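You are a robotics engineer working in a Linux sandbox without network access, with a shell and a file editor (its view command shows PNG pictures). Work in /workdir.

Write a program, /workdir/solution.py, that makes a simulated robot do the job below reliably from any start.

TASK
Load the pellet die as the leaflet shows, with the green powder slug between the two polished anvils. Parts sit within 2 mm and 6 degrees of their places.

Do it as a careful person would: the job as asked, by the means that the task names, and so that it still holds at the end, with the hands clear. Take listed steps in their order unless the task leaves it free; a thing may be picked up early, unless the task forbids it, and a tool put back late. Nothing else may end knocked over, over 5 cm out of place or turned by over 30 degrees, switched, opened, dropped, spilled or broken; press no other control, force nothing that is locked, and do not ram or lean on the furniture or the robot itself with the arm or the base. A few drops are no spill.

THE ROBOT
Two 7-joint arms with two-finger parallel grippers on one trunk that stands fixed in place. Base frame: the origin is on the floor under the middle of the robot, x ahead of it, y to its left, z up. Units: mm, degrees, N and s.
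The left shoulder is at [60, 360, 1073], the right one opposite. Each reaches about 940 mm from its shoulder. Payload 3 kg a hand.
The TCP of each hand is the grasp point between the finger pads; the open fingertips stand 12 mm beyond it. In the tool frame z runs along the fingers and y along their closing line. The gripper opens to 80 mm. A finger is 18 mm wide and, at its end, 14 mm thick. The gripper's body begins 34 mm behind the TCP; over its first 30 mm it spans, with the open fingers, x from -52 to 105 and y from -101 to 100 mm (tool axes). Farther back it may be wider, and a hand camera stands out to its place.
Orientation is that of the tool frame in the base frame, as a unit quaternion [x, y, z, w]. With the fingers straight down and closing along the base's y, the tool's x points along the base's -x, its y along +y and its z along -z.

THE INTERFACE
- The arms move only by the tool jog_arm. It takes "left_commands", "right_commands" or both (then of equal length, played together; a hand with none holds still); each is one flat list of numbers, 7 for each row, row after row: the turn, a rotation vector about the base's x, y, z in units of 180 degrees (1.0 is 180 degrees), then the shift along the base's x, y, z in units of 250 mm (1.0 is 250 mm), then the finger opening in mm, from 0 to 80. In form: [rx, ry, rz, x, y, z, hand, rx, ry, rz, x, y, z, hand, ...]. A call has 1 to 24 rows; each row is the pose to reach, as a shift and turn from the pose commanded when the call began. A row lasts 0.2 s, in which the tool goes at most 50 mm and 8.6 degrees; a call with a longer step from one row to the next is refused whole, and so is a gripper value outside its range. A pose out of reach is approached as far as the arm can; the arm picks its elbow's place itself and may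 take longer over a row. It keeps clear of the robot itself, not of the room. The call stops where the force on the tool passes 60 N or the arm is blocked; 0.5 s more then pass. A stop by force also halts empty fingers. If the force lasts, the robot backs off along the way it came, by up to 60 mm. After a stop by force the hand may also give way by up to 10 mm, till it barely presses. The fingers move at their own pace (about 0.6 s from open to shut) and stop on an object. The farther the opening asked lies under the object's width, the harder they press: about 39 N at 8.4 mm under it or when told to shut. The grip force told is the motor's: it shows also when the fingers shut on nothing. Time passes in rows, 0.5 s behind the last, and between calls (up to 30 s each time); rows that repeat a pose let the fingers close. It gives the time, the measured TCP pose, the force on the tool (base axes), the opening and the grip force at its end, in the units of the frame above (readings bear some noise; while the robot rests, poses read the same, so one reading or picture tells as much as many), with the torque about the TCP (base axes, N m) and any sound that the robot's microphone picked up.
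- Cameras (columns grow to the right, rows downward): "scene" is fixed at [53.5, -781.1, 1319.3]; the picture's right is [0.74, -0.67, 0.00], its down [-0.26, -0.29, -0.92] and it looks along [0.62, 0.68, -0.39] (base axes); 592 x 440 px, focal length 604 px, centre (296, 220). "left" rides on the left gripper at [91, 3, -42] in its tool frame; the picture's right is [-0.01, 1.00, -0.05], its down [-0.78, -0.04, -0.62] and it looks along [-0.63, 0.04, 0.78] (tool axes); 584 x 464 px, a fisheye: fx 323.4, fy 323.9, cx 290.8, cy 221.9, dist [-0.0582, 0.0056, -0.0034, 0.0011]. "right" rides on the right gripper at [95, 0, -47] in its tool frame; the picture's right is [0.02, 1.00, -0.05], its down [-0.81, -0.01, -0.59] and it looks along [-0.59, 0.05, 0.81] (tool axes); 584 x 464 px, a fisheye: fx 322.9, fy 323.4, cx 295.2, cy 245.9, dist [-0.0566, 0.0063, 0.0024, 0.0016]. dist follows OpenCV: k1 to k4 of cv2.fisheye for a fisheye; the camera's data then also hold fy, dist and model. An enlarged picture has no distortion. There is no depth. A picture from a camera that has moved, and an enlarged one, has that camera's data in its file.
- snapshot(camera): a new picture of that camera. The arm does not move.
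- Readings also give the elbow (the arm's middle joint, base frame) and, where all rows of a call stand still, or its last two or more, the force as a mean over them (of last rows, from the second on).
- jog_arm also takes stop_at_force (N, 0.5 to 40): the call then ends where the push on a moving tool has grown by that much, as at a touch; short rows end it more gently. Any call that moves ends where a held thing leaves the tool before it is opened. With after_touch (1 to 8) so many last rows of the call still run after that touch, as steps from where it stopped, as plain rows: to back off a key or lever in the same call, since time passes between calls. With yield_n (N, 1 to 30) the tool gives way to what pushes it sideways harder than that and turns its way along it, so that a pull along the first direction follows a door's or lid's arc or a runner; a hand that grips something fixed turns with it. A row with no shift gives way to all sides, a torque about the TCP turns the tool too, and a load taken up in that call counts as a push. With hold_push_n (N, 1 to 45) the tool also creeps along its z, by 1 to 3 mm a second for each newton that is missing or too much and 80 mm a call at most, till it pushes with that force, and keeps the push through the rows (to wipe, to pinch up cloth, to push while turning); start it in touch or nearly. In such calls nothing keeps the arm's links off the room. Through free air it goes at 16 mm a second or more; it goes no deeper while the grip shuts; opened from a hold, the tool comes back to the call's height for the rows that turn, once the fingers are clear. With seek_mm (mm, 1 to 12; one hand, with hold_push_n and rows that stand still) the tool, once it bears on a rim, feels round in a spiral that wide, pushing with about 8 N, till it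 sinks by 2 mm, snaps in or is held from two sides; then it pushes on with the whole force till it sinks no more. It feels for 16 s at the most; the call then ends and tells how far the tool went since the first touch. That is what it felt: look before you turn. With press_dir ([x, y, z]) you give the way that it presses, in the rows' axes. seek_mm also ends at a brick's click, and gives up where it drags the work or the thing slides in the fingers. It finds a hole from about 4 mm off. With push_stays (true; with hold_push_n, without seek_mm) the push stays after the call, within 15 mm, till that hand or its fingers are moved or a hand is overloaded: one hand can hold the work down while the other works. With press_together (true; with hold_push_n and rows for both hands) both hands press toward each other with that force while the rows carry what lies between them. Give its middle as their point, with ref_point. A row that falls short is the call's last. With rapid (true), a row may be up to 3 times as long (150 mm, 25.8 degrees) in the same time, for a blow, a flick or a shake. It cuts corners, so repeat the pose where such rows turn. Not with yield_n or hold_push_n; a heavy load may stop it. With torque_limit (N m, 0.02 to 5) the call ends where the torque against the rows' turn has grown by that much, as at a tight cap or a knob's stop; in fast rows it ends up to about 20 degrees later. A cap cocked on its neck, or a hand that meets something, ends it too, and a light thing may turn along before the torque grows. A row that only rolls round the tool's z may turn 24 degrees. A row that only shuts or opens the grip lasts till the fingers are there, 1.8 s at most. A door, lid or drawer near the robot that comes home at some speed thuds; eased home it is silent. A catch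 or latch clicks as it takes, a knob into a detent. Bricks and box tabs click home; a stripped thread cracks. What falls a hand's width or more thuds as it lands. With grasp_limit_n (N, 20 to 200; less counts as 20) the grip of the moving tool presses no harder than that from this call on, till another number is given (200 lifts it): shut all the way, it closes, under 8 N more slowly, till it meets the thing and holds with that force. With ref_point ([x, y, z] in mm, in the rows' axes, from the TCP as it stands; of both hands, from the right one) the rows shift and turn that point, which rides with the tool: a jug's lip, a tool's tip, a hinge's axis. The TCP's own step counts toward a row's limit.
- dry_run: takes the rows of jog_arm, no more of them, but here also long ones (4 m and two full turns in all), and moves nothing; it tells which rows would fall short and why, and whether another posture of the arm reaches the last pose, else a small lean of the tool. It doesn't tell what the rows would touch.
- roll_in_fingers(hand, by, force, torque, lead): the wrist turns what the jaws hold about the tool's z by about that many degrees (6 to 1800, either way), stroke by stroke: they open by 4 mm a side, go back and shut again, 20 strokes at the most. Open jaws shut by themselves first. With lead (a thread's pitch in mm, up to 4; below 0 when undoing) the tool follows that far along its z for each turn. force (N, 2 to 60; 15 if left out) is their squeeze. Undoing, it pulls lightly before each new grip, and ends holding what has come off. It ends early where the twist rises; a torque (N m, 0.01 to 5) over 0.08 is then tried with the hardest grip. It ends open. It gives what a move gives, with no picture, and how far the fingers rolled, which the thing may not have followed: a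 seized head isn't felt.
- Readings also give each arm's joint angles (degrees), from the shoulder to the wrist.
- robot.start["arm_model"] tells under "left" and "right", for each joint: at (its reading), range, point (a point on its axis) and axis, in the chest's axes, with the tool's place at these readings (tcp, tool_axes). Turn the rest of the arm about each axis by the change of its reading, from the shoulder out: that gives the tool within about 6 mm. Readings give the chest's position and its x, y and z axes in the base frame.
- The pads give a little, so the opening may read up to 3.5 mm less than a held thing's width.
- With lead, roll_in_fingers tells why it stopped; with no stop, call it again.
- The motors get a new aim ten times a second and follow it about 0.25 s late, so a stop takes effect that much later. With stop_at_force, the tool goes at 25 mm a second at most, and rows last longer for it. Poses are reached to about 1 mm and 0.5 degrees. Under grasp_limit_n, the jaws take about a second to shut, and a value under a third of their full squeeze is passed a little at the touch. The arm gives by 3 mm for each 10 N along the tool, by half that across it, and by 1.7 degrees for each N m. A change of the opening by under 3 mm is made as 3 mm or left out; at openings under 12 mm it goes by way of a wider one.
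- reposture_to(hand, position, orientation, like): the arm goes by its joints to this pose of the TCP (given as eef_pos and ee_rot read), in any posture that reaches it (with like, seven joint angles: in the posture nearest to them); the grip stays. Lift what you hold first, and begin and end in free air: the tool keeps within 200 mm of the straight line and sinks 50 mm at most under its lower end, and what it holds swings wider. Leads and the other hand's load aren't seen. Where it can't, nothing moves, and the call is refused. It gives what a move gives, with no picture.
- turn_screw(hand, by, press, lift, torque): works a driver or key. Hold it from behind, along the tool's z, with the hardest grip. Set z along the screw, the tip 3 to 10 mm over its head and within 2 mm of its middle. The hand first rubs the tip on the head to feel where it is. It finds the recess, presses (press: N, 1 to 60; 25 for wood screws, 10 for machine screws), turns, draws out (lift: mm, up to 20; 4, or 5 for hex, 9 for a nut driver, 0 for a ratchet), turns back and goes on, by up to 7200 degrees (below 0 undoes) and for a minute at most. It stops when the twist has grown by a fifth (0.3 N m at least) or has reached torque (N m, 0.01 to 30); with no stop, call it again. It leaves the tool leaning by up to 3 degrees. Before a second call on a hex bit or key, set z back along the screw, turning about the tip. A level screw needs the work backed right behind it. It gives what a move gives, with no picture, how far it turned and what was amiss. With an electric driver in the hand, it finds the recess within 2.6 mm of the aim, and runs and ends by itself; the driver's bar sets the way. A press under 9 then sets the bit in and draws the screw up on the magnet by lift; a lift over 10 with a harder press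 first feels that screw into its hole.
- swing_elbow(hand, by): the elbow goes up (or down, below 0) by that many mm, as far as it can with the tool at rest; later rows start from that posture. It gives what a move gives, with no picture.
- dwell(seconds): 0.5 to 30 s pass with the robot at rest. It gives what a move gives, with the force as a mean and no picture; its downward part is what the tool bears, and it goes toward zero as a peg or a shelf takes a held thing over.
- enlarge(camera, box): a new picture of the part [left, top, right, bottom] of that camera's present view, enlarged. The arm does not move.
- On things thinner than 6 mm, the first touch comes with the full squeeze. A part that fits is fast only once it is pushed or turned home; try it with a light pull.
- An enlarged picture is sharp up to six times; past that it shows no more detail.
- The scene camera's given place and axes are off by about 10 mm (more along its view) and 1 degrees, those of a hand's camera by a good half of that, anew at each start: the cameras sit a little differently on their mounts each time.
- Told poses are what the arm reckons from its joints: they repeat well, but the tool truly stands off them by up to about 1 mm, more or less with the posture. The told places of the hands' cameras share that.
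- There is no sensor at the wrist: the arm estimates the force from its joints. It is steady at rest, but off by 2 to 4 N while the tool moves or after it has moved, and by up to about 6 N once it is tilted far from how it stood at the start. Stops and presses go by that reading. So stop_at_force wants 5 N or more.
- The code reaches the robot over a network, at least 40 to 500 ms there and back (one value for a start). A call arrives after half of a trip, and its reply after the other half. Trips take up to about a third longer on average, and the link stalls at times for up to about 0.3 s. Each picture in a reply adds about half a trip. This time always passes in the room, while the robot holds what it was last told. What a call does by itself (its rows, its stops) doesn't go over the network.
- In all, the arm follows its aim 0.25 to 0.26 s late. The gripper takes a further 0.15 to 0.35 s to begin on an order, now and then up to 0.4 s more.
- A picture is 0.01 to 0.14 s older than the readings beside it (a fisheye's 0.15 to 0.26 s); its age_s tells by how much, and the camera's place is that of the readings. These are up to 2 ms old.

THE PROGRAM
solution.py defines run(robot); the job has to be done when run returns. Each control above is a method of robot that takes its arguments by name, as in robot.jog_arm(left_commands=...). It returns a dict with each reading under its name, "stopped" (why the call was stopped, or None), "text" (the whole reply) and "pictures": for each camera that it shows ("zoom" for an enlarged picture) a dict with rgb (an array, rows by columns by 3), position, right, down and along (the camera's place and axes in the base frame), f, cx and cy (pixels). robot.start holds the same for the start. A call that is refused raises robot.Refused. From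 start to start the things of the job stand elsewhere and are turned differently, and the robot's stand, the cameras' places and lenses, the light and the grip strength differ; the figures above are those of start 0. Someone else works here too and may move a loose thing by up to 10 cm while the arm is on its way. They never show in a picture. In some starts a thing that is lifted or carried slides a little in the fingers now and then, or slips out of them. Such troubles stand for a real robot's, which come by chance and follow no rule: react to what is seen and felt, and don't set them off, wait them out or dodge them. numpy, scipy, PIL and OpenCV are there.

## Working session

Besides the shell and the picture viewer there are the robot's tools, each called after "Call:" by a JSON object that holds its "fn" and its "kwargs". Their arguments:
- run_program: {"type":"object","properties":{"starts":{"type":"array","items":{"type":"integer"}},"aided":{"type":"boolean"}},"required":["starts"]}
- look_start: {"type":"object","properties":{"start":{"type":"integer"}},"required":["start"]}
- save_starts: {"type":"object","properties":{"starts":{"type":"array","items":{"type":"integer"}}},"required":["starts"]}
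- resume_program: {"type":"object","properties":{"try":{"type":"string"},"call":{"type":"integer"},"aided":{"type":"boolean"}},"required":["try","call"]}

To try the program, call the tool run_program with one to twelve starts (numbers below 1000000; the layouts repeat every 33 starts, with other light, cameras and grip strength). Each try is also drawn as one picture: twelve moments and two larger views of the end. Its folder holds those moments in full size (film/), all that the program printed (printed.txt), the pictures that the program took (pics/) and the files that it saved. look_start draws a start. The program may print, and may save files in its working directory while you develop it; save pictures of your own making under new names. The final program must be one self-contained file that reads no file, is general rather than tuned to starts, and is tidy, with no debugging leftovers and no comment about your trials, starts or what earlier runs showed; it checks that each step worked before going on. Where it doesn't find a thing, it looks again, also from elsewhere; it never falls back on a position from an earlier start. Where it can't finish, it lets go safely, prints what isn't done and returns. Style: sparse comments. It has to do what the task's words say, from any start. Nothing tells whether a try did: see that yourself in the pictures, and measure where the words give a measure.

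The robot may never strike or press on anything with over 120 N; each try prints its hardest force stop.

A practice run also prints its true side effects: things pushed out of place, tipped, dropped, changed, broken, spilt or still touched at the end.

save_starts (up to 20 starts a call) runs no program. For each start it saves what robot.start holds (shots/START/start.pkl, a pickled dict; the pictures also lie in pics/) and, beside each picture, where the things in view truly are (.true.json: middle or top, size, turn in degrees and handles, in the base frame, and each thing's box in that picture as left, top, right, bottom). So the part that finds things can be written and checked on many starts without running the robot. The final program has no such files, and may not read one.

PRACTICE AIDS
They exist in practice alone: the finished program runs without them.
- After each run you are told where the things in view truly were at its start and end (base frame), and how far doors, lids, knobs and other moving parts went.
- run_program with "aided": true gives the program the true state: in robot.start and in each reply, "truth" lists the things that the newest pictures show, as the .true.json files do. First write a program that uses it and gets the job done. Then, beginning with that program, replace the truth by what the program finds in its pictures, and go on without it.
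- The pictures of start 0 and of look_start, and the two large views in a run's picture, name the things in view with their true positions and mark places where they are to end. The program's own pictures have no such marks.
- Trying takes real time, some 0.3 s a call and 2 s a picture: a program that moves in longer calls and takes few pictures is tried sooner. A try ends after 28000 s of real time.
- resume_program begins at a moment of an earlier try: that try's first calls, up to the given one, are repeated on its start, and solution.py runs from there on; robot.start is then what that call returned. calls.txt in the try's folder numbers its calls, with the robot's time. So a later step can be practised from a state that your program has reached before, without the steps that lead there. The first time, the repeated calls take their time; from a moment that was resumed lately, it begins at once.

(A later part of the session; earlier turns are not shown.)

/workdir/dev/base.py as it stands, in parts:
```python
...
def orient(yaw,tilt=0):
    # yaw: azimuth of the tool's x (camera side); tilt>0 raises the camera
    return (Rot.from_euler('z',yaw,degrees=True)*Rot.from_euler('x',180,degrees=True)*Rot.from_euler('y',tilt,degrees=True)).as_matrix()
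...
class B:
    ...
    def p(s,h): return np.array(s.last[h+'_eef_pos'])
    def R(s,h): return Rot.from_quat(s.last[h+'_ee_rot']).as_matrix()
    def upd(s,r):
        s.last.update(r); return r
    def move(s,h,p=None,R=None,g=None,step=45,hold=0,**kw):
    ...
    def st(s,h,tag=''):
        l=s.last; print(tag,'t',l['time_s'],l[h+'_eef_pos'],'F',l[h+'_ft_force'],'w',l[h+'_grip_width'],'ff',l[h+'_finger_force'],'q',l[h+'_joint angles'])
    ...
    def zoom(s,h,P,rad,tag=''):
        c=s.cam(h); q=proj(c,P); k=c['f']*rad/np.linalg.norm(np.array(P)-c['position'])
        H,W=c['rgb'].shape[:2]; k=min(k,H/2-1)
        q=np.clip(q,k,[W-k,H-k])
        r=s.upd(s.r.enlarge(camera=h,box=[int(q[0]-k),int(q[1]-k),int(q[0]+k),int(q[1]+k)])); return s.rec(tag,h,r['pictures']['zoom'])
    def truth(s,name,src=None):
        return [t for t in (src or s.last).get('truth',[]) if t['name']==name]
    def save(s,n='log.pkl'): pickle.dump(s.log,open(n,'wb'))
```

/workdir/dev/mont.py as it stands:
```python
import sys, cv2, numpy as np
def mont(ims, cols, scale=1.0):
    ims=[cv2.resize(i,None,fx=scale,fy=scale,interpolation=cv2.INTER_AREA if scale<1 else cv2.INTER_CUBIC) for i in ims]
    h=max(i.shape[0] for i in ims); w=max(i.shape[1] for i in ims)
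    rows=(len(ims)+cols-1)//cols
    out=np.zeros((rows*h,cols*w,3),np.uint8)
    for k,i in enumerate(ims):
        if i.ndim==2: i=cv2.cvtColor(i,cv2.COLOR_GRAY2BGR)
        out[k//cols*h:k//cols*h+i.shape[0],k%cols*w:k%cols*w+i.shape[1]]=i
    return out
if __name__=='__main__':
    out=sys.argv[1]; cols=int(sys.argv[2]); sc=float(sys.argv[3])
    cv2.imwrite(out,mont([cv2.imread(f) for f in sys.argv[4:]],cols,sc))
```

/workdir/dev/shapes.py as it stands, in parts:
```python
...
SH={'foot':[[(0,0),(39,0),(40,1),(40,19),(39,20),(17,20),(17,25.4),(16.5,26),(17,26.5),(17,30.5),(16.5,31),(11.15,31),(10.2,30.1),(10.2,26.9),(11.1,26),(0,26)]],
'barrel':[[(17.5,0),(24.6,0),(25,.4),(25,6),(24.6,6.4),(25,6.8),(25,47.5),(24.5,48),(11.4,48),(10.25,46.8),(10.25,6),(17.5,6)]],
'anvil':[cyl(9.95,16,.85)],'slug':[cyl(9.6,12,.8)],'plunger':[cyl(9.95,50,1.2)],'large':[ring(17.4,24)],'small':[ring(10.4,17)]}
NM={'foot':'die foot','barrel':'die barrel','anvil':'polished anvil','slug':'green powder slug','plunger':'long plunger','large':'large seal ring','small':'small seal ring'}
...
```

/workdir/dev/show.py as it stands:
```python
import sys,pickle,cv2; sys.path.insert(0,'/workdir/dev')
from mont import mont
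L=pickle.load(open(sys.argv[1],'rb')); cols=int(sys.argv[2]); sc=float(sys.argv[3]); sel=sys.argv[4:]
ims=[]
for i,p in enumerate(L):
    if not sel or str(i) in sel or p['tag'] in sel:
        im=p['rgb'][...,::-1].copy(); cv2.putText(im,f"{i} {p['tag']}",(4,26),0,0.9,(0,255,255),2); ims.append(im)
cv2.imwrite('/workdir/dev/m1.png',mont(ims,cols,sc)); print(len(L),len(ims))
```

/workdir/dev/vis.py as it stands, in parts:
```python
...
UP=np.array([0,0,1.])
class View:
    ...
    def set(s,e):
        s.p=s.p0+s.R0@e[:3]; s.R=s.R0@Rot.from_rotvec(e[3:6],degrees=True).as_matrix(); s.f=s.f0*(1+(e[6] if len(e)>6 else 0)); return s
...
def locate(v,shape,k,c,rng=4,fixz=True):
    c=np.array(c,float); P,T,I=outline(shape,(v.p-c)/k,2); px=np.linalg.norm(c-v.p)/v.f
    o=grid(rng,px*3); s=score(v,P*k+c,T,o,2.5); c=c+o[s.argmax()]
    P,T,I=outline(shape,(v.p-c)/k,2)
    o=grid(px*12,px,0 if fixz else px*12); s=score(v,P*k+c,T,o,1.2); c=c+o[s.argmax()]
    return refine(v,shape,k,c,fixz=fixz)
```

```bash
cd /workdir; python3 dev/show.py runs/008_start0/log.pkl 5 0.6 held large small; head -42 runs/008_start0/printed.txt | sed 's/ q \[.*//'
```

```text
26 15
slug at [666.04  58.05 858.9 ] 0.8902439024390244
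down t 9.8 [666.4, 58.2, 874.3] F [1.8, -1.2, 0.8] w 30.4 ff 0.0
shut t 11.9 [666.5, 58.4, 874.5] F [2.1, -0.9, 0.7] w 17.3 ff 18.6
  held [ 0.25 -0.26 -0.5 ] [ 0.24 -0.31] 0.84 [([667.0, 59.0, 864.0], 0, -169.0)]
up t 15.0 [665.5, 57.6, 914.5] F [0.2, 0.0, 0.2] w 17.3 ff 18.5
  held [ 1.01 -0.28 -0.24] [ 0.22 -0.22] 0.84 [([667.0, 58.0, 904.0], 0, -168.0)]
back t 17.8 [666.2, 58.2, 874.6] F [0.8, -1.3, 3.4] w 17.3 ff 18.4
anvil at [628.21 104.91 858.9 ] 0.9425287356321839
down t 25.6 [631.0, 105.5, 876.6] F [0.2, -0.8, 3.5] w 30.4 ff 0.1
shut t 27.2 [631.0, 105.4, 876.4] F [0.2, -0.8, 3.6] w 17.6 ff 38.4
  held [-0.08  0.15 -0.51] [ 0.34 -0.19] 0.86 [([629.0, 106.0, 866.0], 0, -113.0), ([728.0, 99.0, 866.0], 0, -60.0)]
up t 30.3 [631.2, 105.5, 916.3] F [0.9, -0.8, 0.0] w 17.6 ff 39.1
  held [ 0.2  -0.52 -0.35] [ 0.42 -0.2 ] 0.86 [([629.0, 106.0, 906.0], 0, -113.0), ([728.0, 99.0, 866.0], 0, -60.0)]
back t 32.9 [631.0, 105.4, 876.6] F [0.7, -0.5, 1.6] w 17.6 ff 38.5
slug at [666.33  57.49 858.9 ] 0.9691358024691358
down t 40.5 [669.3, 57.1, 875.7] F [1.8, -0.3, 2.3] w 30.4 ff 0.1
shut t 42.1 [669.2, 57.2, 875.5] F [1.9, -0.3, 2.6] w 17.0 ff 38.5
  held [-0.06 -0.72 -0.02] [ 0.37 -0.2 ] 0.83 [([667.0, 58.0, 864.0], 0, -167.0)]
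up t 45.2 [669.6, 57.4, 915.2] F [0.9, -2.6, -0.3] w 17.0 ff 39.0
  held [-0.38 -0.99  0.09] [ 0.35 -0.25] 0.84 [([667.0, 58.0, 904.0], 0, -167.0)]
back t 48.0 [669.7, 57.1, 875.8] F [-0.8, -1.0, 2.5] w 17.0 ff 39.3
barrel at [761.44 255.82 858.9 ] 0.9655647382920111
down t 60.9 [758.7, 255.6, 887.6] F [1.2, -0.9, 2.6] w 59.8 ff 0.0
shut t 62.6 [758.3, 255.8, 887.6] F [1.9, -2.3, 2.4] w 47.0 ff 38.9
  held [-0.21  0.27 -1.  ] [-0.42  0.15] 0.94 [([761.0, 256.0, 881.0], 0, 99.0)]
up t 65.7 [758.6, 255.4, 926.5] F [0.2, -1.8, -7.8] w 47.0 ff 38.9
  held [-0.26  0.49 -0.83] [-0.39  0.28] 0.93 [([761.0, 256.0, 920.0], 0, 99.0)]
back t 68.4 [758.5, 256.1, 887.4] F [-0.1, -3.0, -2.4] w 47.0 ff 39.0
plunger at [715.81  30.63 858.9 ] 0.9240506329113924
down t 77.0 [713.3, 32.0, 896.8] F [-0.4, -3.0, 2.6] w 31.0 ff 0.1
shut t 78.7 [713.3, 31.9, 897.0] F [-0.6, -3.1, 2.5] w 18.9 ff 38.7
  held [ 0.85  0.37 -0.45] [-0.89 -0.08] 0.93 [([716.0, 31.0, 882.0], 0, -52.0)]
up t 81.9 [713.2, 31.4, 937.0] F [0.3, -1.7, -1.9] w 18.9 ff 38.6
  held [ 0.46  1.03 -0.55] [-0.66  1.15] 0.93 [([716.0, 31.0, 923.0], 1, -52.0)]
back t 84.9 [714.2, 32.8, 897.0] F [0.8, -1.6, 1.2] w 18.9 ff 38.8
large at [661.1  262.47 866.5 ] 0.6867704280155642
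down t 99.9 [661.2, 262.3, 879.0] F [1.0, -1.0, 1.1] w 53.8 ff 0.1
ask 45.2 45.1 1.3 up 44.8 0.0 -0.53 [([661.0, 263.0, 869.0], 0, -2.0), ([701.0, 147.0, 860.0], 0, -92.0)]
large at [660.89 261.89 866.5 ] 0.6457925636007827
down t 113.2 [660.7, 261.8, 879.0] F [0.0, -1.0, 1.0] w 53.8 ff 0.1
ask 44.8 45.1 1.6 up 44.8 0.1 -0.25 [([661.0, 262.0, 869.0], 0, -2.0), ([701.0, 146.0, 860.0], 0, -92.0)]
large at [660.6  261.85 866.5 ] 0.6536964980544747
```

View /workdir/dev/m1.png

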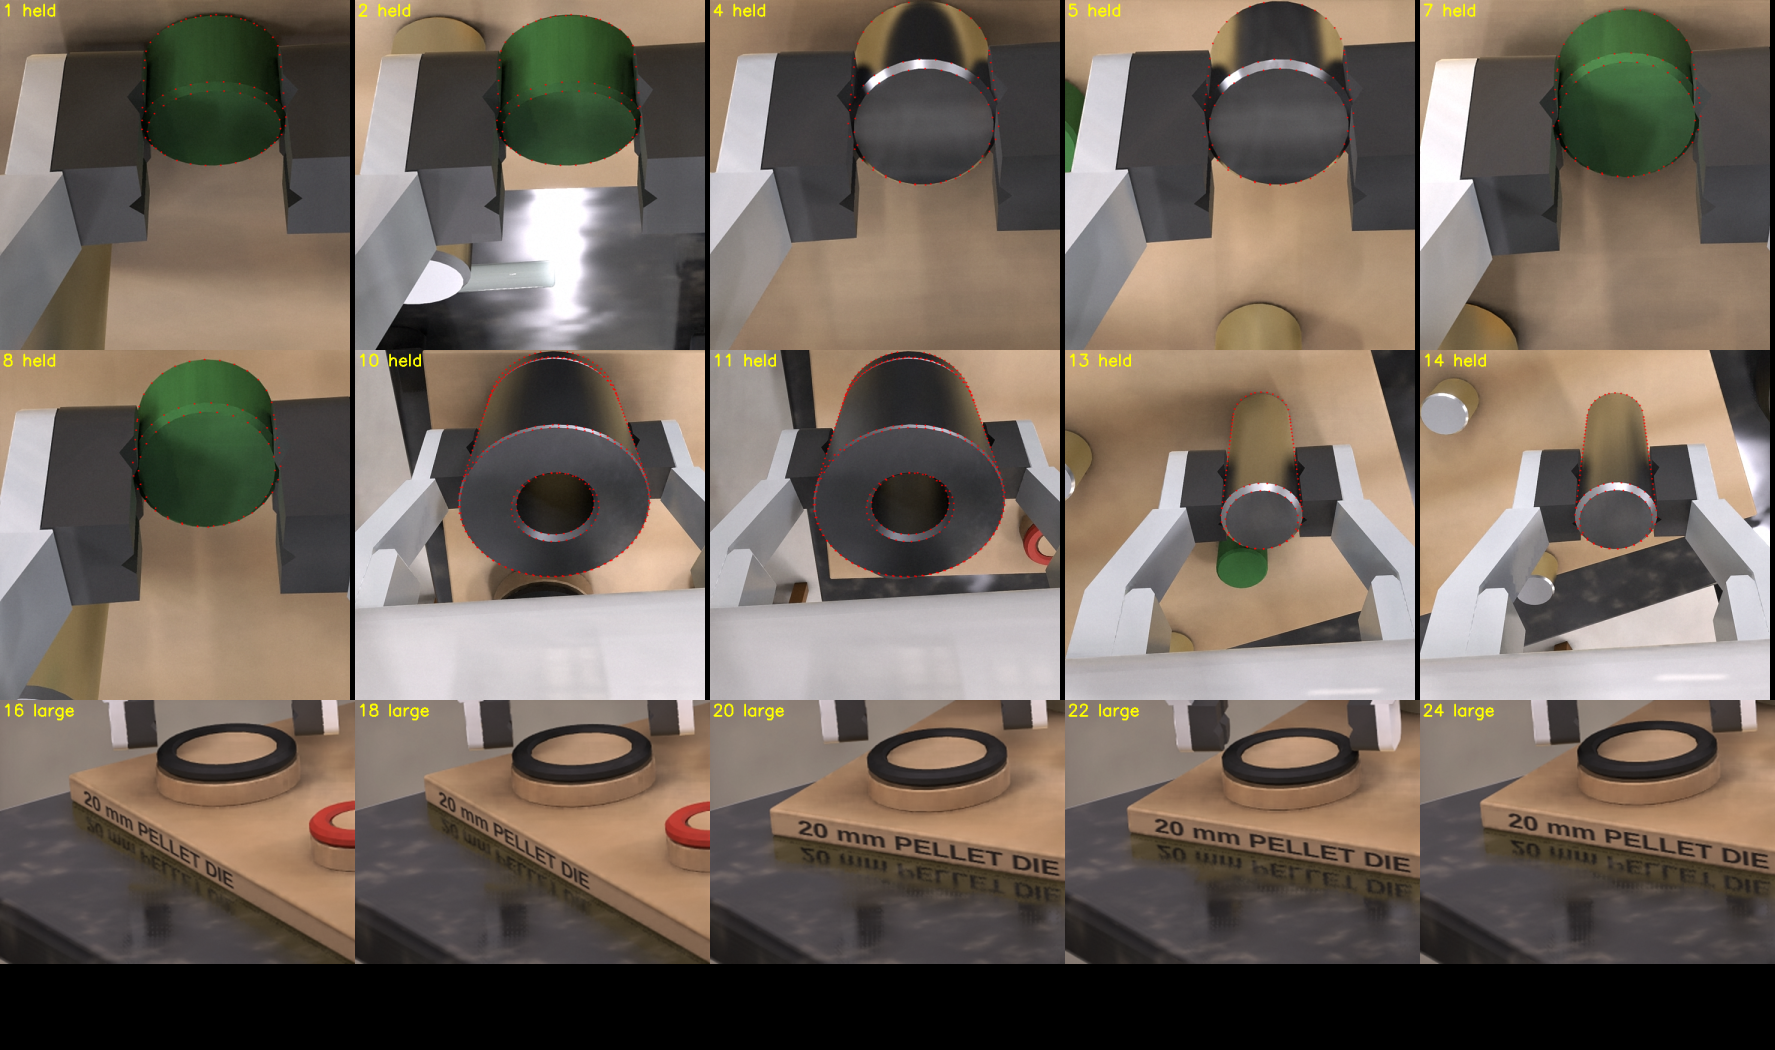

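```bash
cd /workdir; cat > dev/exp2.py <<'E'
np.set_printoptions(precision=2,suppress=True,linewidth=150)
def run(robot):
    b=B(robot)
    try: go(b,robot)
    finally: b.save()
def go(b,robot):
    h='left'; k=.95; e=np.array([-4.18,2.9,-15.13,.04,.4,-.46]); zb=858.9
    b.mount[h]=(b.mount[h][0]+b.mount[h][1]@e[:3],b.mount[h][1]@Rot.from_rotvec(e[3:],degrees=True).as_matrix())
    b.move('right',[350,-450,1200])
    b.move(h,[660,200,1000],orient(180))
    def jog(dz,g,n=3,tw=0,ramp=False,**kw): 
        b.grip[h]=g; rows=[]
        for i in range(1,n+1):
            f=i/n if ramp else 1; rows+=[0,0,tw/180*f,0,0,dz/250*f,float(g)]
        if ramp: rows+=rows[-7:]*2
        return b.upd(robot.jog_arm(left_commands=rows,**kw))
    def tr(n):
        return [(t['centre'],t['tilt'],t['yaw']) for nn in (NM[n],'die parts board') for t in b.truth(nn)]
    def goto(n,tip,c=None,R=orient(180,0)):
        if c is None: c=np.array(b.truth(NM[n],robot.start)[0]['centre']); c[2]=zb+8*k
        r=max(r for r,z in SH[n][0])*k; off=UP*(12+tip)
        b.move(h,c+off+UP*30,R,g=round(2*r+8),hold=1)
        v=View(b.zoom(h,c+UP*2,r*1.2,'top')).set(e); c,sc=locate(v,SH[n],k,c,4); print(n,'at',c,sc)
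        b.move(h,c+off,R,step=10,hold=2); b.move(h,c+off,R,hold=2); b.st(h,'down'); return c,r
    c,r=goto('large',1.0)
    b.zoom(h,c+UP*2,r*1.25,'L open')
    for g in (48,47,46,45,44,43,40):
        r1=jog(0,g,5); print(g,r1['left_grip_width'],r1['left_finger_force'],r1['left_eef_pos'],r1['left_mean force'])
        if g in(46,45,40): b.zoom(h,c+UP*2,r*1.25,'L %d'%g)
        jog(0,54)
    b.move(h,b.p(h)+UP*40)
    c,r=goto('small',.8)
    for g in (34,33,32):
        r1=jog(0,g,5); jog(8,g,5,0,True); b.zoom(h,c+UP*10,r*1.5,'S lift %d'%g); print(g,r1['left_grip_width'],r1['left_finger_force'],tr('small'))
        if tr('small')[0][0][2]>872: break
        jog(0,40); jog(-8,40)
    b.move(h,b.p(h)+UP*10); b.move(h,b.p(h)+[50,0,0],step=15); b.move(h,[*b.p(h)[:2],zb+12.8],step=8,hold=2); b.st(h)
    c=b.p(h)-UP*10
    for g in (34,33,32,31,30,28,25,22,18,15,40):
        jog(0,40); r1=jog(0,g,5); print(g,r1['left_grip_width'],r1['left_finger_force'],r1['left_mean force'])
        if g in(32,30,25,22,18,15,40): b.zoom(h,c,r*1.5,'S %d'%g); print(tr('small'))
E
cat dev/base.py dev/vis.py dev/shapes.py dev/exp2.py > solution.py
```

```text
(no output)
```

Call:
{"fn": "run_program", "kwargs": {"starts": [0], "aided": true}}

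```text
start 0: the program ran to its end; ended at 108 s after 74 calls; force stops 0; side effects: the hand isn't clear of die barrel; picture: runs/009_start0/film.png
truly, at the start (base frame, mm): die foot middle [674.0, -72.0, 864.0], turned -161.0 degrees; large seal ring middle [661.0, 263.0, 869.0], turned -4.0 degrees; polished anvil middle [629.0, 105.0, 866.0], turned -113.0 degrees; die barrel middle [762.0, 256.0, 881.0], turned 99.0 degrees; green powder slug middle [667.0, 59.0, 864.0], turned -169.0 degrees; polished anvil middle [728.0, 99.0, 866.0], turned -60.0 degrees; long plunger middle [716.0, 31.0, 882.0], turned -51.0 degrees; small seal ring middle [658.0, 180.0, 869.0], turned -7.0 degrees; die leaflet middle [686.0, -392.0, 982.0], turned -90.0 degrees; die parts board middle [700.0, 147.0, 860.0], turned -92.0 degrees; balance power switch middle [907.0, 251.0, 895.0], turned to -7.0 degrees (shut -7.0, open 7.0); balance tare button middle [909.0, 122.0, 896.0], slid to -0.0 (shut 0.0, open 3.0); chalk suspension tube middle [875.0, -228.0, 902.0], turned -90.0 degrees; chalk suspension tube middle [876.0, -305.0, 902.0], turned -90.0 degrees; hot plate stirrer speed dial middle [896.0, -123.0, 902.0], turned to 101.3 degrees (shut 0.0, open 240.0)
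truly, at the end (base frame, mm): die foot middle [674.0, -72.0, 864.0], turned -161.0 degrees; large seal ring middle [661.0, 262.0, 869.0], turned -2.0 degrees; polished anvil middle [629.0, 105.0, 866.0], turned -113.0 degrees; die barrel middle [762.0, 255.0, 881.0], turned 99.0 degrees; green powder slug middle [668.0, 58.0, 864.0], turned -168.0 degrees; polished anvil middle [729.0, 98.0, 866.0], turned -60.0 degrees; long plunger middle [716.0, 30.0, 882.0], turned -51.0 degrees; small seal ring middle [709.0, 177.0, 861.0], turned -3.0 degrees; die parts board middle [701.0, 145.0, 860.0], turned -92.0 degrees; balance tare button middle [909.0, 122.0, 896.0], slid to -0.0 (shut 0.0, open 3.0); balance power switch middle [907.0, 251.0, 895.0], turned to -7.0 degrees (shut -7.0, open 7.0); main bench first top drawer middle [773.0, 40.0, 677.0], slid to 0.0 (shut 0.0, open 370.0); glass rod middle [839.0, -45.0, 853.0], turned -90.0 degrees; hot plate stirrer heat dial middle [895.0, -26.0, 902.0], turned to 200.2 degrees (shut 0.0, open 240.0); balance middle [1002.0, 186.0, 883.0], turned -90.0 degrees; hot plate stirrer power switch middle [896.0, -74.0, 895.0], turned to -7.0 degrees (shut -7.0, open 7.0)
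truly, parts that move: balance power switch turns from -7 (shut) to 7 (open) degrees: -7 at the start, -7 to -7 on the way, -7 at the end; balance tare button slides from 0 (shut) to 3 (open) mm: -0 at the start, -0 to -0 on the way, -0 at the end; hot plate stirrer speed dial turns from 0 (shut) to 240 (open) degrees: 101.3 at the start, 101.3 to 101.3 on the way, 101.3 at the end; hot plate stirrer heat dial turns from 0 (shut) to 240 (open) degrees: 200.2 at the start, 200.2 to 200.2 on the way, 200.2 at the end; hot plate stirrer power switch turns from -7 (shut) to 7 (open) degrees: -7 at the start, -7 to -7 on the way, -7 at the end; main bench first top drawer slides from 0 (shut) to 370 (open) mm: 0 at the start, 0 to 0 on the way, 0 at the end; balance pan slides from -1 (shut) to 6 (open) mm: -0 at the start, -0 to -0 on the way, -0 at the end
large at [662.93 261.97 866.5 ] 0.4266409266409266
down t 10.5 [663.6, 262.1, 879.0] F [0.9, -1.7, 1.7] w 54.1 ff 0.1 q [5.7, 25.5, 3.6, 113.8, -2.4, 40.8, 10.7]
48 48.0 0.2 [663.5, 262.1, 879.0] [0.92, -1.64, 1.72]
47 47.0 0.7 [663.4, 262.2, 878.9] [0.46, -1.28, 1.73]
46 46.1 0.2 [663.3, 262.5, 878.9] [0.71, -0.6, 1.59]
45 44.5 37.0 [662.4, 262.2, 879.0] [0.31, -0.7, 1.69]
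44 45.4 4.9 [662.4, 262.2, 879.0] [0.32, -1.0, 1.75]
43 45.1 7.7 [662.4, 262.2, 879.0] [0.34, -1.01, 1.74]
40 44.8 19.8 [662.4, 262.2, 879.0] [0.36, -1.0, 1.73]
small at [658.48 177.75 866.5 ] 0.46176470588235297
down t 41.7 [658.2, 177.8, 879.4] F [0.9, -1.7, 3.9] w 39.7 ff 0.1 q [11.9, 27.5, 5.4, 110.5, -3.7, 42.2, 19.4]
34 33.9 0.0 [([659.0, 178.0, 869.0], 0, -2.0), ([701.0, 146.0, 860.0], 0, -92.0)]
33 33.0 0.1 [([659.0, 178.0, 869.0], 0, -3.0), ([701.0, 146.0, 860.0], 0, -92.0)]
32 32.3 1.9 [([659.0, 178.0, 875.0], 1, -2.0), ([701.0, 145.0, 860.0], 0, -92.0)]
 t 64.6 [708.6, 177.4, 872.0] F [2.7, -0.4, 3.0] w 32.0 ff 0.8 q [11.5, 35.5, 4.8, 98.0, -3.8, 46.7, 18.1]
34 33.9 0.1 [2.66, -0.34, 2.84]
33 33.0 0.2 [2.66, -0.31, 2.82]
32 32.3 1.3 [2.66, -0.31, 2.81]
[([709.0, 178.0, 861.0], 0, -2.0), ([701.0, 145.0, 860.0], 0, -92.0)]
31 31.7 0.2 [2.64, -0.29, 2.86]
30 30.1 0.7 [2.63, -0.31, 2.94]
[([709.0, 178.0, 861.0], 0, -2.0), ([701.0, 145.0, 860.0], 0, -92.0)]
28 27.8 0.9 [2.64, -0.3, 2.84]
25 25.6 2.7 [2.61, -0.28, 2.84]
[([709.0, 178.0, 861.0], 0, -2.0), ([701.0, 145.0, 860.0], 0, -92.0)]
22 21.4 5.8 [2.62, -0.29, 2.84]
[([709.0, 178.0, 861.0], 0, -2.0), ([701.0, 145.0, 860.0], 0, -92.0)]
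18 20.2 7.3 [2.6, -0.27, 2.84]
[([709.0, 178.0, 861.0], 0, -2.0), ([701.0, 145.0, 860.0], 0, -92.0)]
15 17.9 13.1 [2.58, -0.26, 2.87]
[([709.0, 178.0, 861.0], 0, -3.0), ([701.0, 145.0, 860.0], 0, -92.0)]
40 39.7 0.1 [2.55, -0.24, 2.86]
[([709.0, 177.0, 861.0], 0, -3.0), ([701.0, 145.0, 860.0], 0, -92.0)]
```

```bash
cd /workdir; python3 dev/show.py runs/009_start0/log.pkl 4 0.75
```

```text
16 16
```

View /workdir/dev/m1.png

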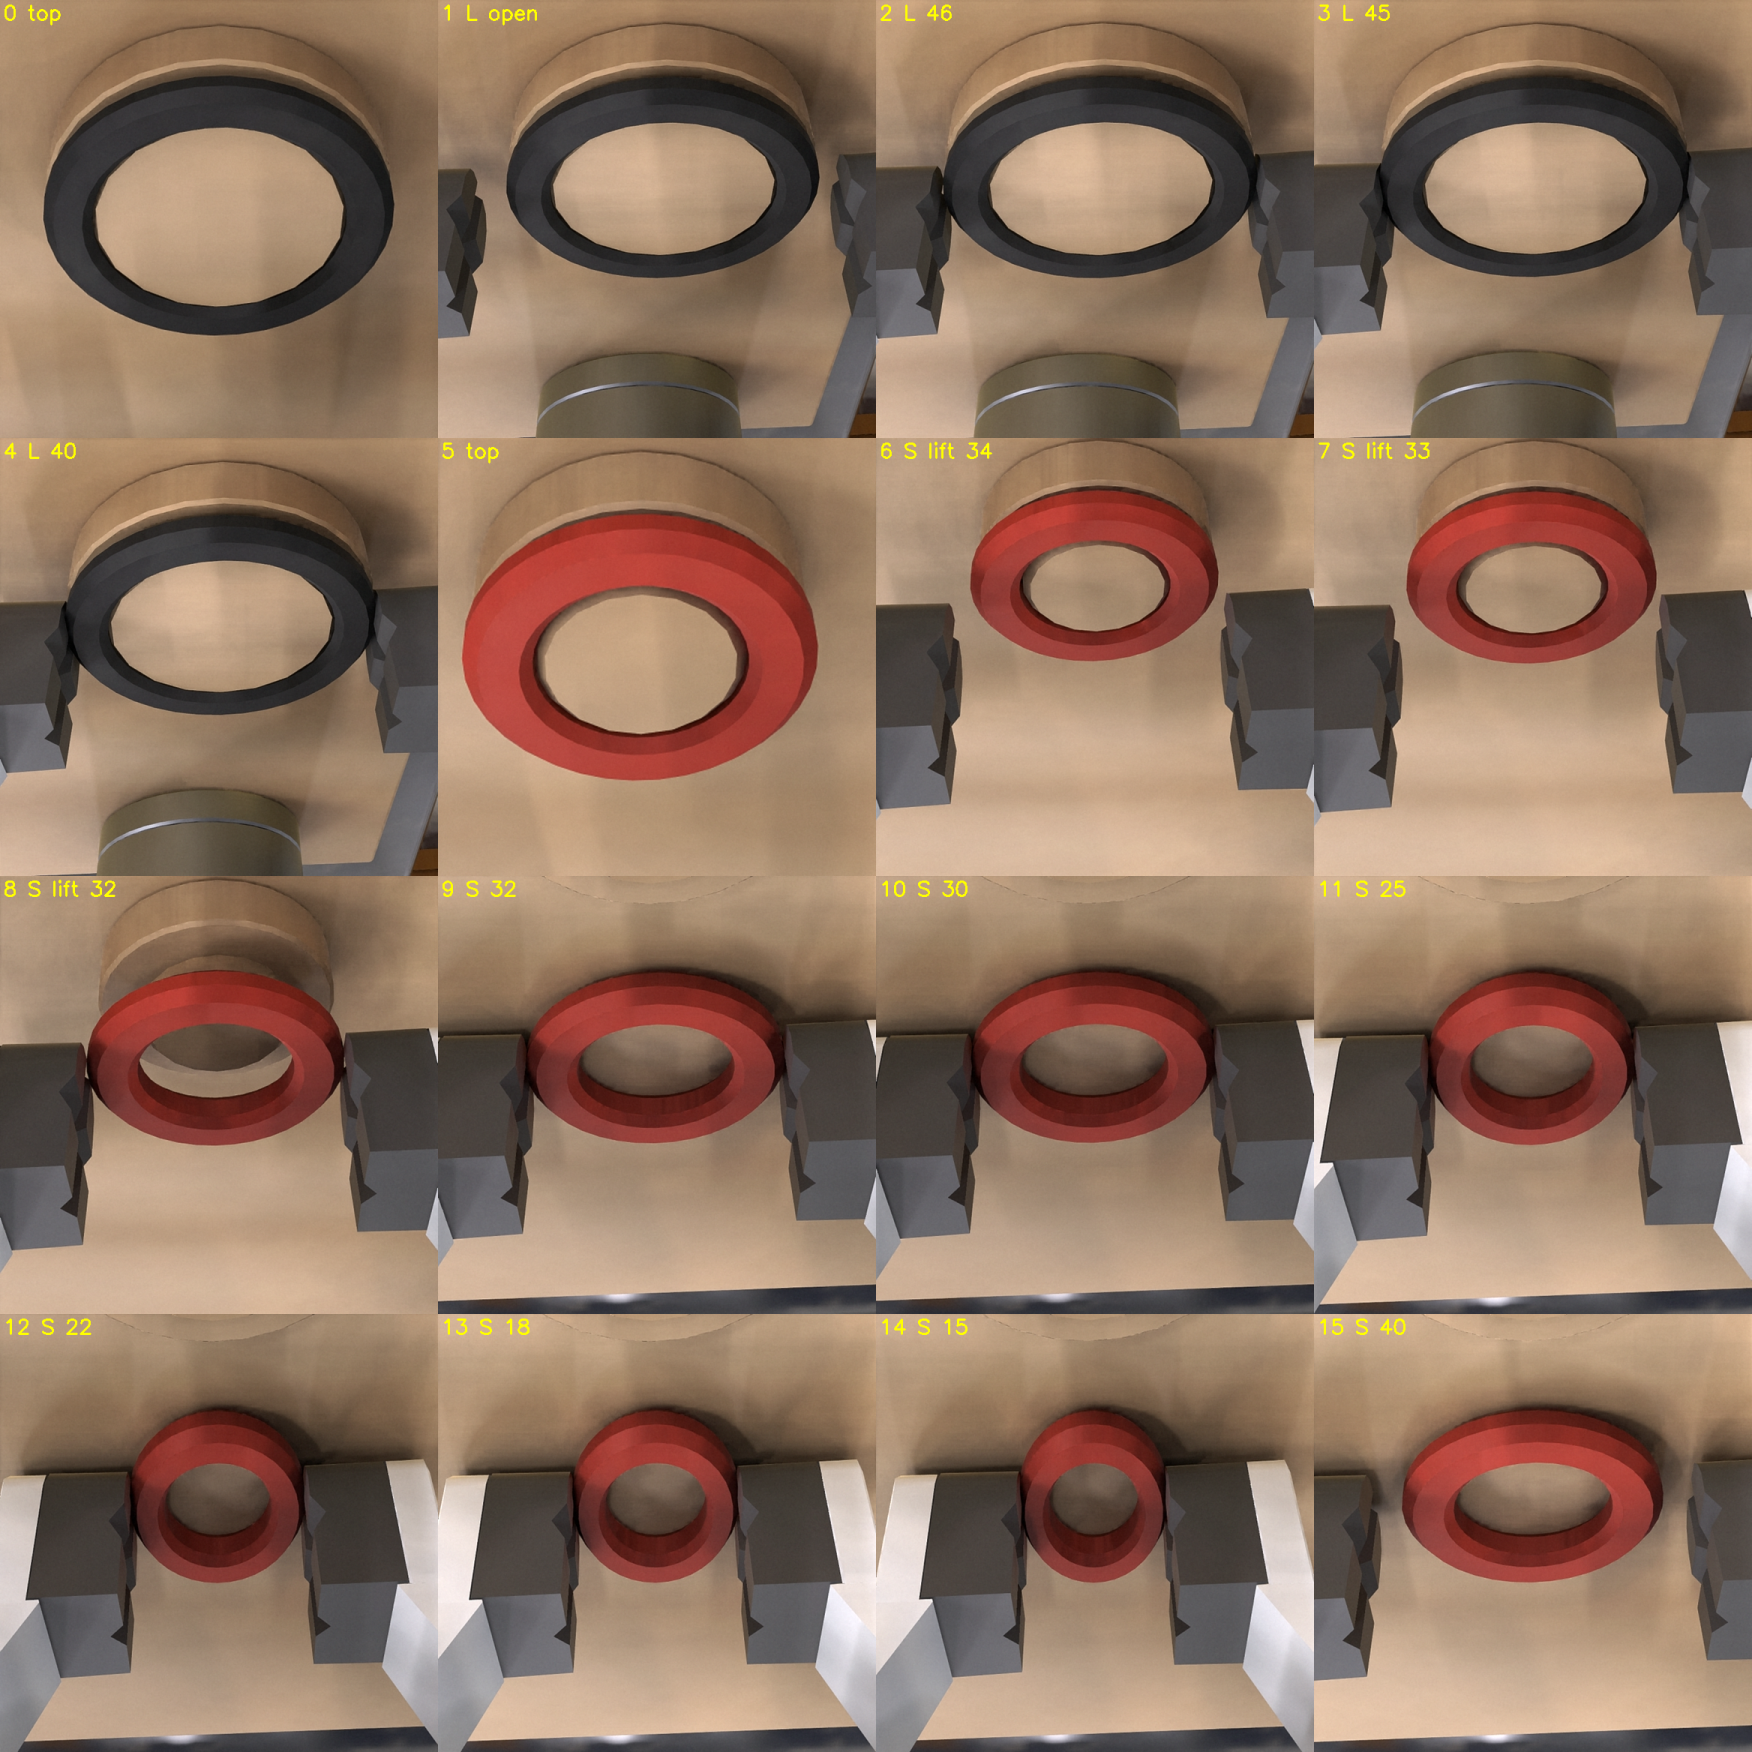

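```bash
cd /workdir; sed -i 's/ring(10.4,17)/ring(10.25,17)/' dev/shapes.py; cat > dev/exp2.py <<'E'
np.set_printoptions(precision=2,suppress=True,linewidth=150)
def run(robot):
    b=B(robot)
    try: go(b,robot)
    finally: b.save()
def go(b,robot):
    h='left'; k=.95; e=np.array([-4.18,2.9,-15.13,.04,.4,-.46]); zb=858.9
    b.mount[h]=(b.mount[h][0]+b.mount[h][1]@e[:3],b.mount[h][1]@Rot.from_rotvec(e[3:],degrees=True).as_matrix())
    b.move('right',[350,-450,1200])
    b.move(h,[660,200,1000],orient(180))
    def jog(dz,g,n=3,tw=0,ramp=False,**kw): 
        b.grip[h]=g; rows=[]
        for i in range(1,n+1):
            f=i/n if ramp else 1; rows+=[0,0,tw/180*f,0,0,dz/250*f,float(g)]
        if ramp: rows+=rows[-7:]*2
        return b.upd(robot.jog_arm(left_commands=rows,**kw))
    def tr(n):
        return [(t['centre'],t['tilt']) for nn in (NM[n],) for t in b.truth(nn)]
    C={}
    def attempt(n,tip,dx,g,slow,R=orient(180,0)):
        if n not in C: C[n]=np.array(b.truth(NM[n],robot.start)[0]['centre']); C[n][2]=zb+8*k
        c=C[n]; r=max(r for r,z in SH[n][0])*k; off=UP*(12+tip)+R[:,0]*dx
        b.move(h,c+off+UP*12,R,g=round(2*r+8),hold=1)
        v=View(b.zoom(h,c+UP*2,r*1.3,'top')).set(e); c,sc=locate(v,SH[n],k,c,3); C[n]=c
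        errs=[]
        for i in range(5):
            b.move(h,c+off,R,step=6,hold=2); er=b.p(h)-c-off; errs.append(er.round(1).tolist())
            if abs(er).max()<.3: break
        r1=jog(0,g,4)
        if slow:
            for j in range(2): r2=jog(2.5,g,20,0,True)
            jog(4,g,4,0,True)
        else: r2=jog(9,g,6,0,True)
        b.zoom(h,c+UP*6,r*1.4,n); up=tr(n)[0][0][2]
        print(n,'tip',tip,'dx',dx,'g',g,'slow',slow,'|',r1['left_grip_width'],r1['left_finger_force'],'->',b.last['left_grip_width'],b.last['left_finger_force'],tr(n),'UP' if up>870 else '',len(errs),errs[-1],r2['stopped'])
        if up>870: jog(869.5-up,g,6,0,True)
        jog(0,round(2*r+8))
    for dx in (0,5,11,12,12.6): attempt('large',1.2,dx,45,0)
    for dx,g in ((0,45),(5,45),(0,44),(5,44),(5,43)): attempt('large',1.2,dx,g,1)
    for dx,g in ((0,31),(5,31),(5,30)): attempt('small',1.2,dx,g,1)
    for dx in (0,5,11,12,13): attempt('small',1.2,dx,31,0)
E
cat dev/base.py dev/vis.py dev/shapes.py dev/exp2.py > solution.py
```

```text
(no output)
```

Call:
{"fn": "run_program", "kwargs": {"starts": [0], "aided": true}}

```text
start 0: the program ran to its end; ended at 301 s after 192 calls; force stops 0; side effects: the hand isn't clear of die collar; picture: runs/010_start0/film.png
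truly, at the start (base frame, mm): die foot middle [674.0, -72.0, 864.0], turned -161.0 degrees; large seal ring middle [661.0, 263.0, 869.0], turned -4.0 degrees; polished anvil middle [629.0, 105.0, 866.0], turned -113.0 degrees; die barrel middle [762.0, 256.0, 881.0], turned 99.0 degrees; green powder slug middle [667.0, 59.0, 864.0], turned -169.0 degrees; polished anvil middle [728.0, 99.0, 866.0], turned -60.0 degrees; long plunger middle [716.0, 31.0, 882.0], turned -51.0 degrees; small seal ring middle [658.0, 180.0, 869.0], turned -7.0 degrees; die leaflet middle [686.0, -392.0, 982.0], turned -90.0 degrees; die parts board middle [700.0, 147.0, 860.0], turned -92.0 degrees; balance power switch middle [907.0, 251.0, 895.0], turned to -7.0 degrees (shut -7.0, open 7.0); balance tare button middle [909.0, 122.0, 896.0], slid to -0.0 (shut 0.0, open 3.0); chalk suspension tube middle [875.0, -228.0, 902.0], turned -90.0 degrees; chalk suspension tube middle [876.0, -305.0, 902.0], turned -90.0 degrees; hot plate stirrer speed dial middle [896.0, -123.0, 902.0], turned to 101.3 degrees (shut 0.0, open 240.0)
truly, at the end (base frame, mm): die foot middle [674.0, -72.0, 864.0], turned -161.0 degrees; large seal ring middle [662.0, 260.0, 871.0], turned -2.0 degrees; polished anvil middle [630.0, 103.0, 866.0], turned -113.0 degrees; die barrel middle [763.0, 254.0, 881.0], turned 99.0 degrees; green powder slug middle [669.0, 56.0, 864.0], turned -168.0 degrees; polished anvil middle [730.0, 97.0, 866.0], turned -60.0 degrees; long plunger middle [718.0, 28.0, 882.0], turned -51.0 degrees; small seal ring middle [660.0, 176.0, 869.0], turned -32.0 degrees; die parts board middle [702.0, 143.0, 860.0], turned -92.0 degrees; balance tare button middle [909.0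, 122.0, 896.0], slid to -0.0 (shut 0.0, open 3.0); balance power switch middle [907.0, 251.0, 895.0], turned to -7.0 degrees (shut -7.0, open 7.0); main bench first top drawer middle [773.0, 40.0, 677.0], slid to 0.0 (shut 0.0, open 370.0); glass rod middle [839.0, -45.0, 853.0], turned -90.0 degrees; hot plate stirrer heat dial middle [895.0, -26.0, 902.0], turned to 200.2 degrees (shut 0.0, open 240.0); hot plate stirrer power switch middle [896.0, -74.0, 895.0], turned to -7.0 degrees (shut -7.0, open 7.0); balance middle [1002.0, 186.0, 883.0], turned -90.0 degrees
truly, parts that move: balance power switch turns from -7 (shut) to 7 (open) degrees: -7 at the start, -7 to -7 on the way, -7 at the end; balance tare button slides from 0 (shut) to 3 (open) mm: -0 at the start, -0 to -0 on the way, -0 at the end; hot plate stirrer speed dial turns from 0 (shut) to 240 (open) degrees: 101.3 at the start, 101.3 to 101.3 on the way, 101.3 at the end; hot plate stirrer heat dial turns from 0 (shut) to 240 (open) degrees: 200.2 at the start, 200.2 to 200.2 on the way, 200.2 at the end; hot plate stirrer power switch turns from -7 (shut) to 7 (open) degrees: -7 at the start, -7 to -7 on the way, -7 at the end; main bench first top drawer slides from 0 (shut) to 370 (open) mm: 0 at the start, 0 to 0 on the way, 0 at the end; balance pan slides from -1 (shut) to 6 (open) mm: -0 at the start, -0 to -0 on the way, -0 at the end
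large tip 1.2 dx 0 g 45 slow 0 | 45.4 2.2 -> 45.1 0.2 [([662.0, 262.0, 869.0], 0)]  5 [-0.3, -0.4, -0.7] None
large tip 1.2 dx 5 g 45 slow 0 | 45.4 1.6 -> 45.1 0.0 [([662.0, 262.0, 869.0], 0)]  5 [0.9, 0.1, 0.9] None
large tip 1.2 dx 11 g 45 slow 0 | 45.1 0.0 -> 45.1 0.0 [([662.0, 262.0, 869.0], 0)]  5 [-0.0, 1.0, -0.3] None
large tip 1.2 dx 12 g 45 slow 0 | 45.1 0.1 -> 45.1 0.3 [([662.0, 262.0, 869.0], 0)]  5 [0.8, 0.2, 0.0] None
large tip 1.2 dx 12.6 g 45 slow 0 | 45.1 0.1 -> 45.1 0.1 [([662.0, 262.0, 869.0], 0)]  4 [0.0, 0.2, 0.2] None
large tip 1.2 dx 0 g 45 slow 1 | 45.4 2.5 -> 45.1 0.1 [([662.0, 262.0, 869.0], 0)]  5 [0.1, 0.8, 0.0] None
large tip 1.2 dx 5 g 45 slow 1 | 45.4 1.8 -> 45.1 0.0 [([662.0, 262.0, 869.0], 0)]  5 [-0.3, -0.4, -0.9] None
large tip 1.2 dx 0 g 44 slow 1 | 45.4 4.9 -> 45.4 5.4 [([662.0, 261.0, 877.0], 3)] UP 1 [0.1, 0.3, 0.2] None
large tip 1.2 dx 5 g 44 slow 1 | 45.4 4.9 -> 44.2 0.1 [([662.0, 262.0, 870.0], 4)]  2 [-0.1, 0.3, -0.2] stopped in row 22 (left hand): the held thing left the tool; the commanded pose is now the measured one
large tip 1.2 dx 5 g 43 slow 1 | 45.1 7.3 -> 42.6 0.0 [([663.0, 261.0, 871.0], 1)] UP 5 [0.3, -0.1, 0.3] None
small tip 1.2 dx 0 g 31 slow 1 | 31.0 38.0 -> 30.7 0.0 [([660.0, 178.0, 870.0], 5)]  1 [-0.1, -0.1, -0.3] None
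small tip 1.2 dx 5 g 31 slow 1 | 31.4 2.2 -> 31.0 1.2 [([660.0, 178.0, 877.0], 5)] UP 3 [-0.2, 0.2, -0.2] None
small tip 1.2 dx 5 g 30 slow 1 | 31.4 4.0 -> 29.8 0.0 [([660.0, 177.0, 870.0], 5)]  5 [-0.3, -0.5, 0.6] stopped in row 6 (left hand): the held thing left the tool; the commanded pose is now the measured one
small tip 1.2 dx 0 g 31 slow 0 | 31.7 3.8 -> 31.0 1.2 [([660.0, 176.0, 871.0], 4)] UP 2 [0.0, -0.3, 0.1] stopped in row 4 (left hand): the held thing left the tool; the commanded pose is now the measured one
small tip 1.2 dx 5 g 31 slow 0 | 32.0 4.5 -> 31.0 0.7 [([660.0, 176.0, 872.0], 3)] UP 1 [-0.2, 0.3, -0.1] stopped in row 4 (left hand): the held thing left the tool; the commanded pose is now the measured one
small tip 1.2 dx 11 g 31 slow 0 | 31.0 0.1 -> 31.0 0.0 [([660.0, 176.0, 869.0], 0)]  5 [-0.9, -0.2, -0.2] None
small tip 1.2 dx 12 g 31 slow 0 | 31.0 0.1 -> 31.0 0.1 [([660.0, 176.0, 869.0], 0)]  1 [-0.1, -0.0, 0.0] None
small tip 1.2 dx 13 g 31 slow 0 | 31.0 0.0 -> 31.0 0.1 [([660.0, 176.0, 869.0], 0)]  1 [0.2, 0.2, 0.1] None
```

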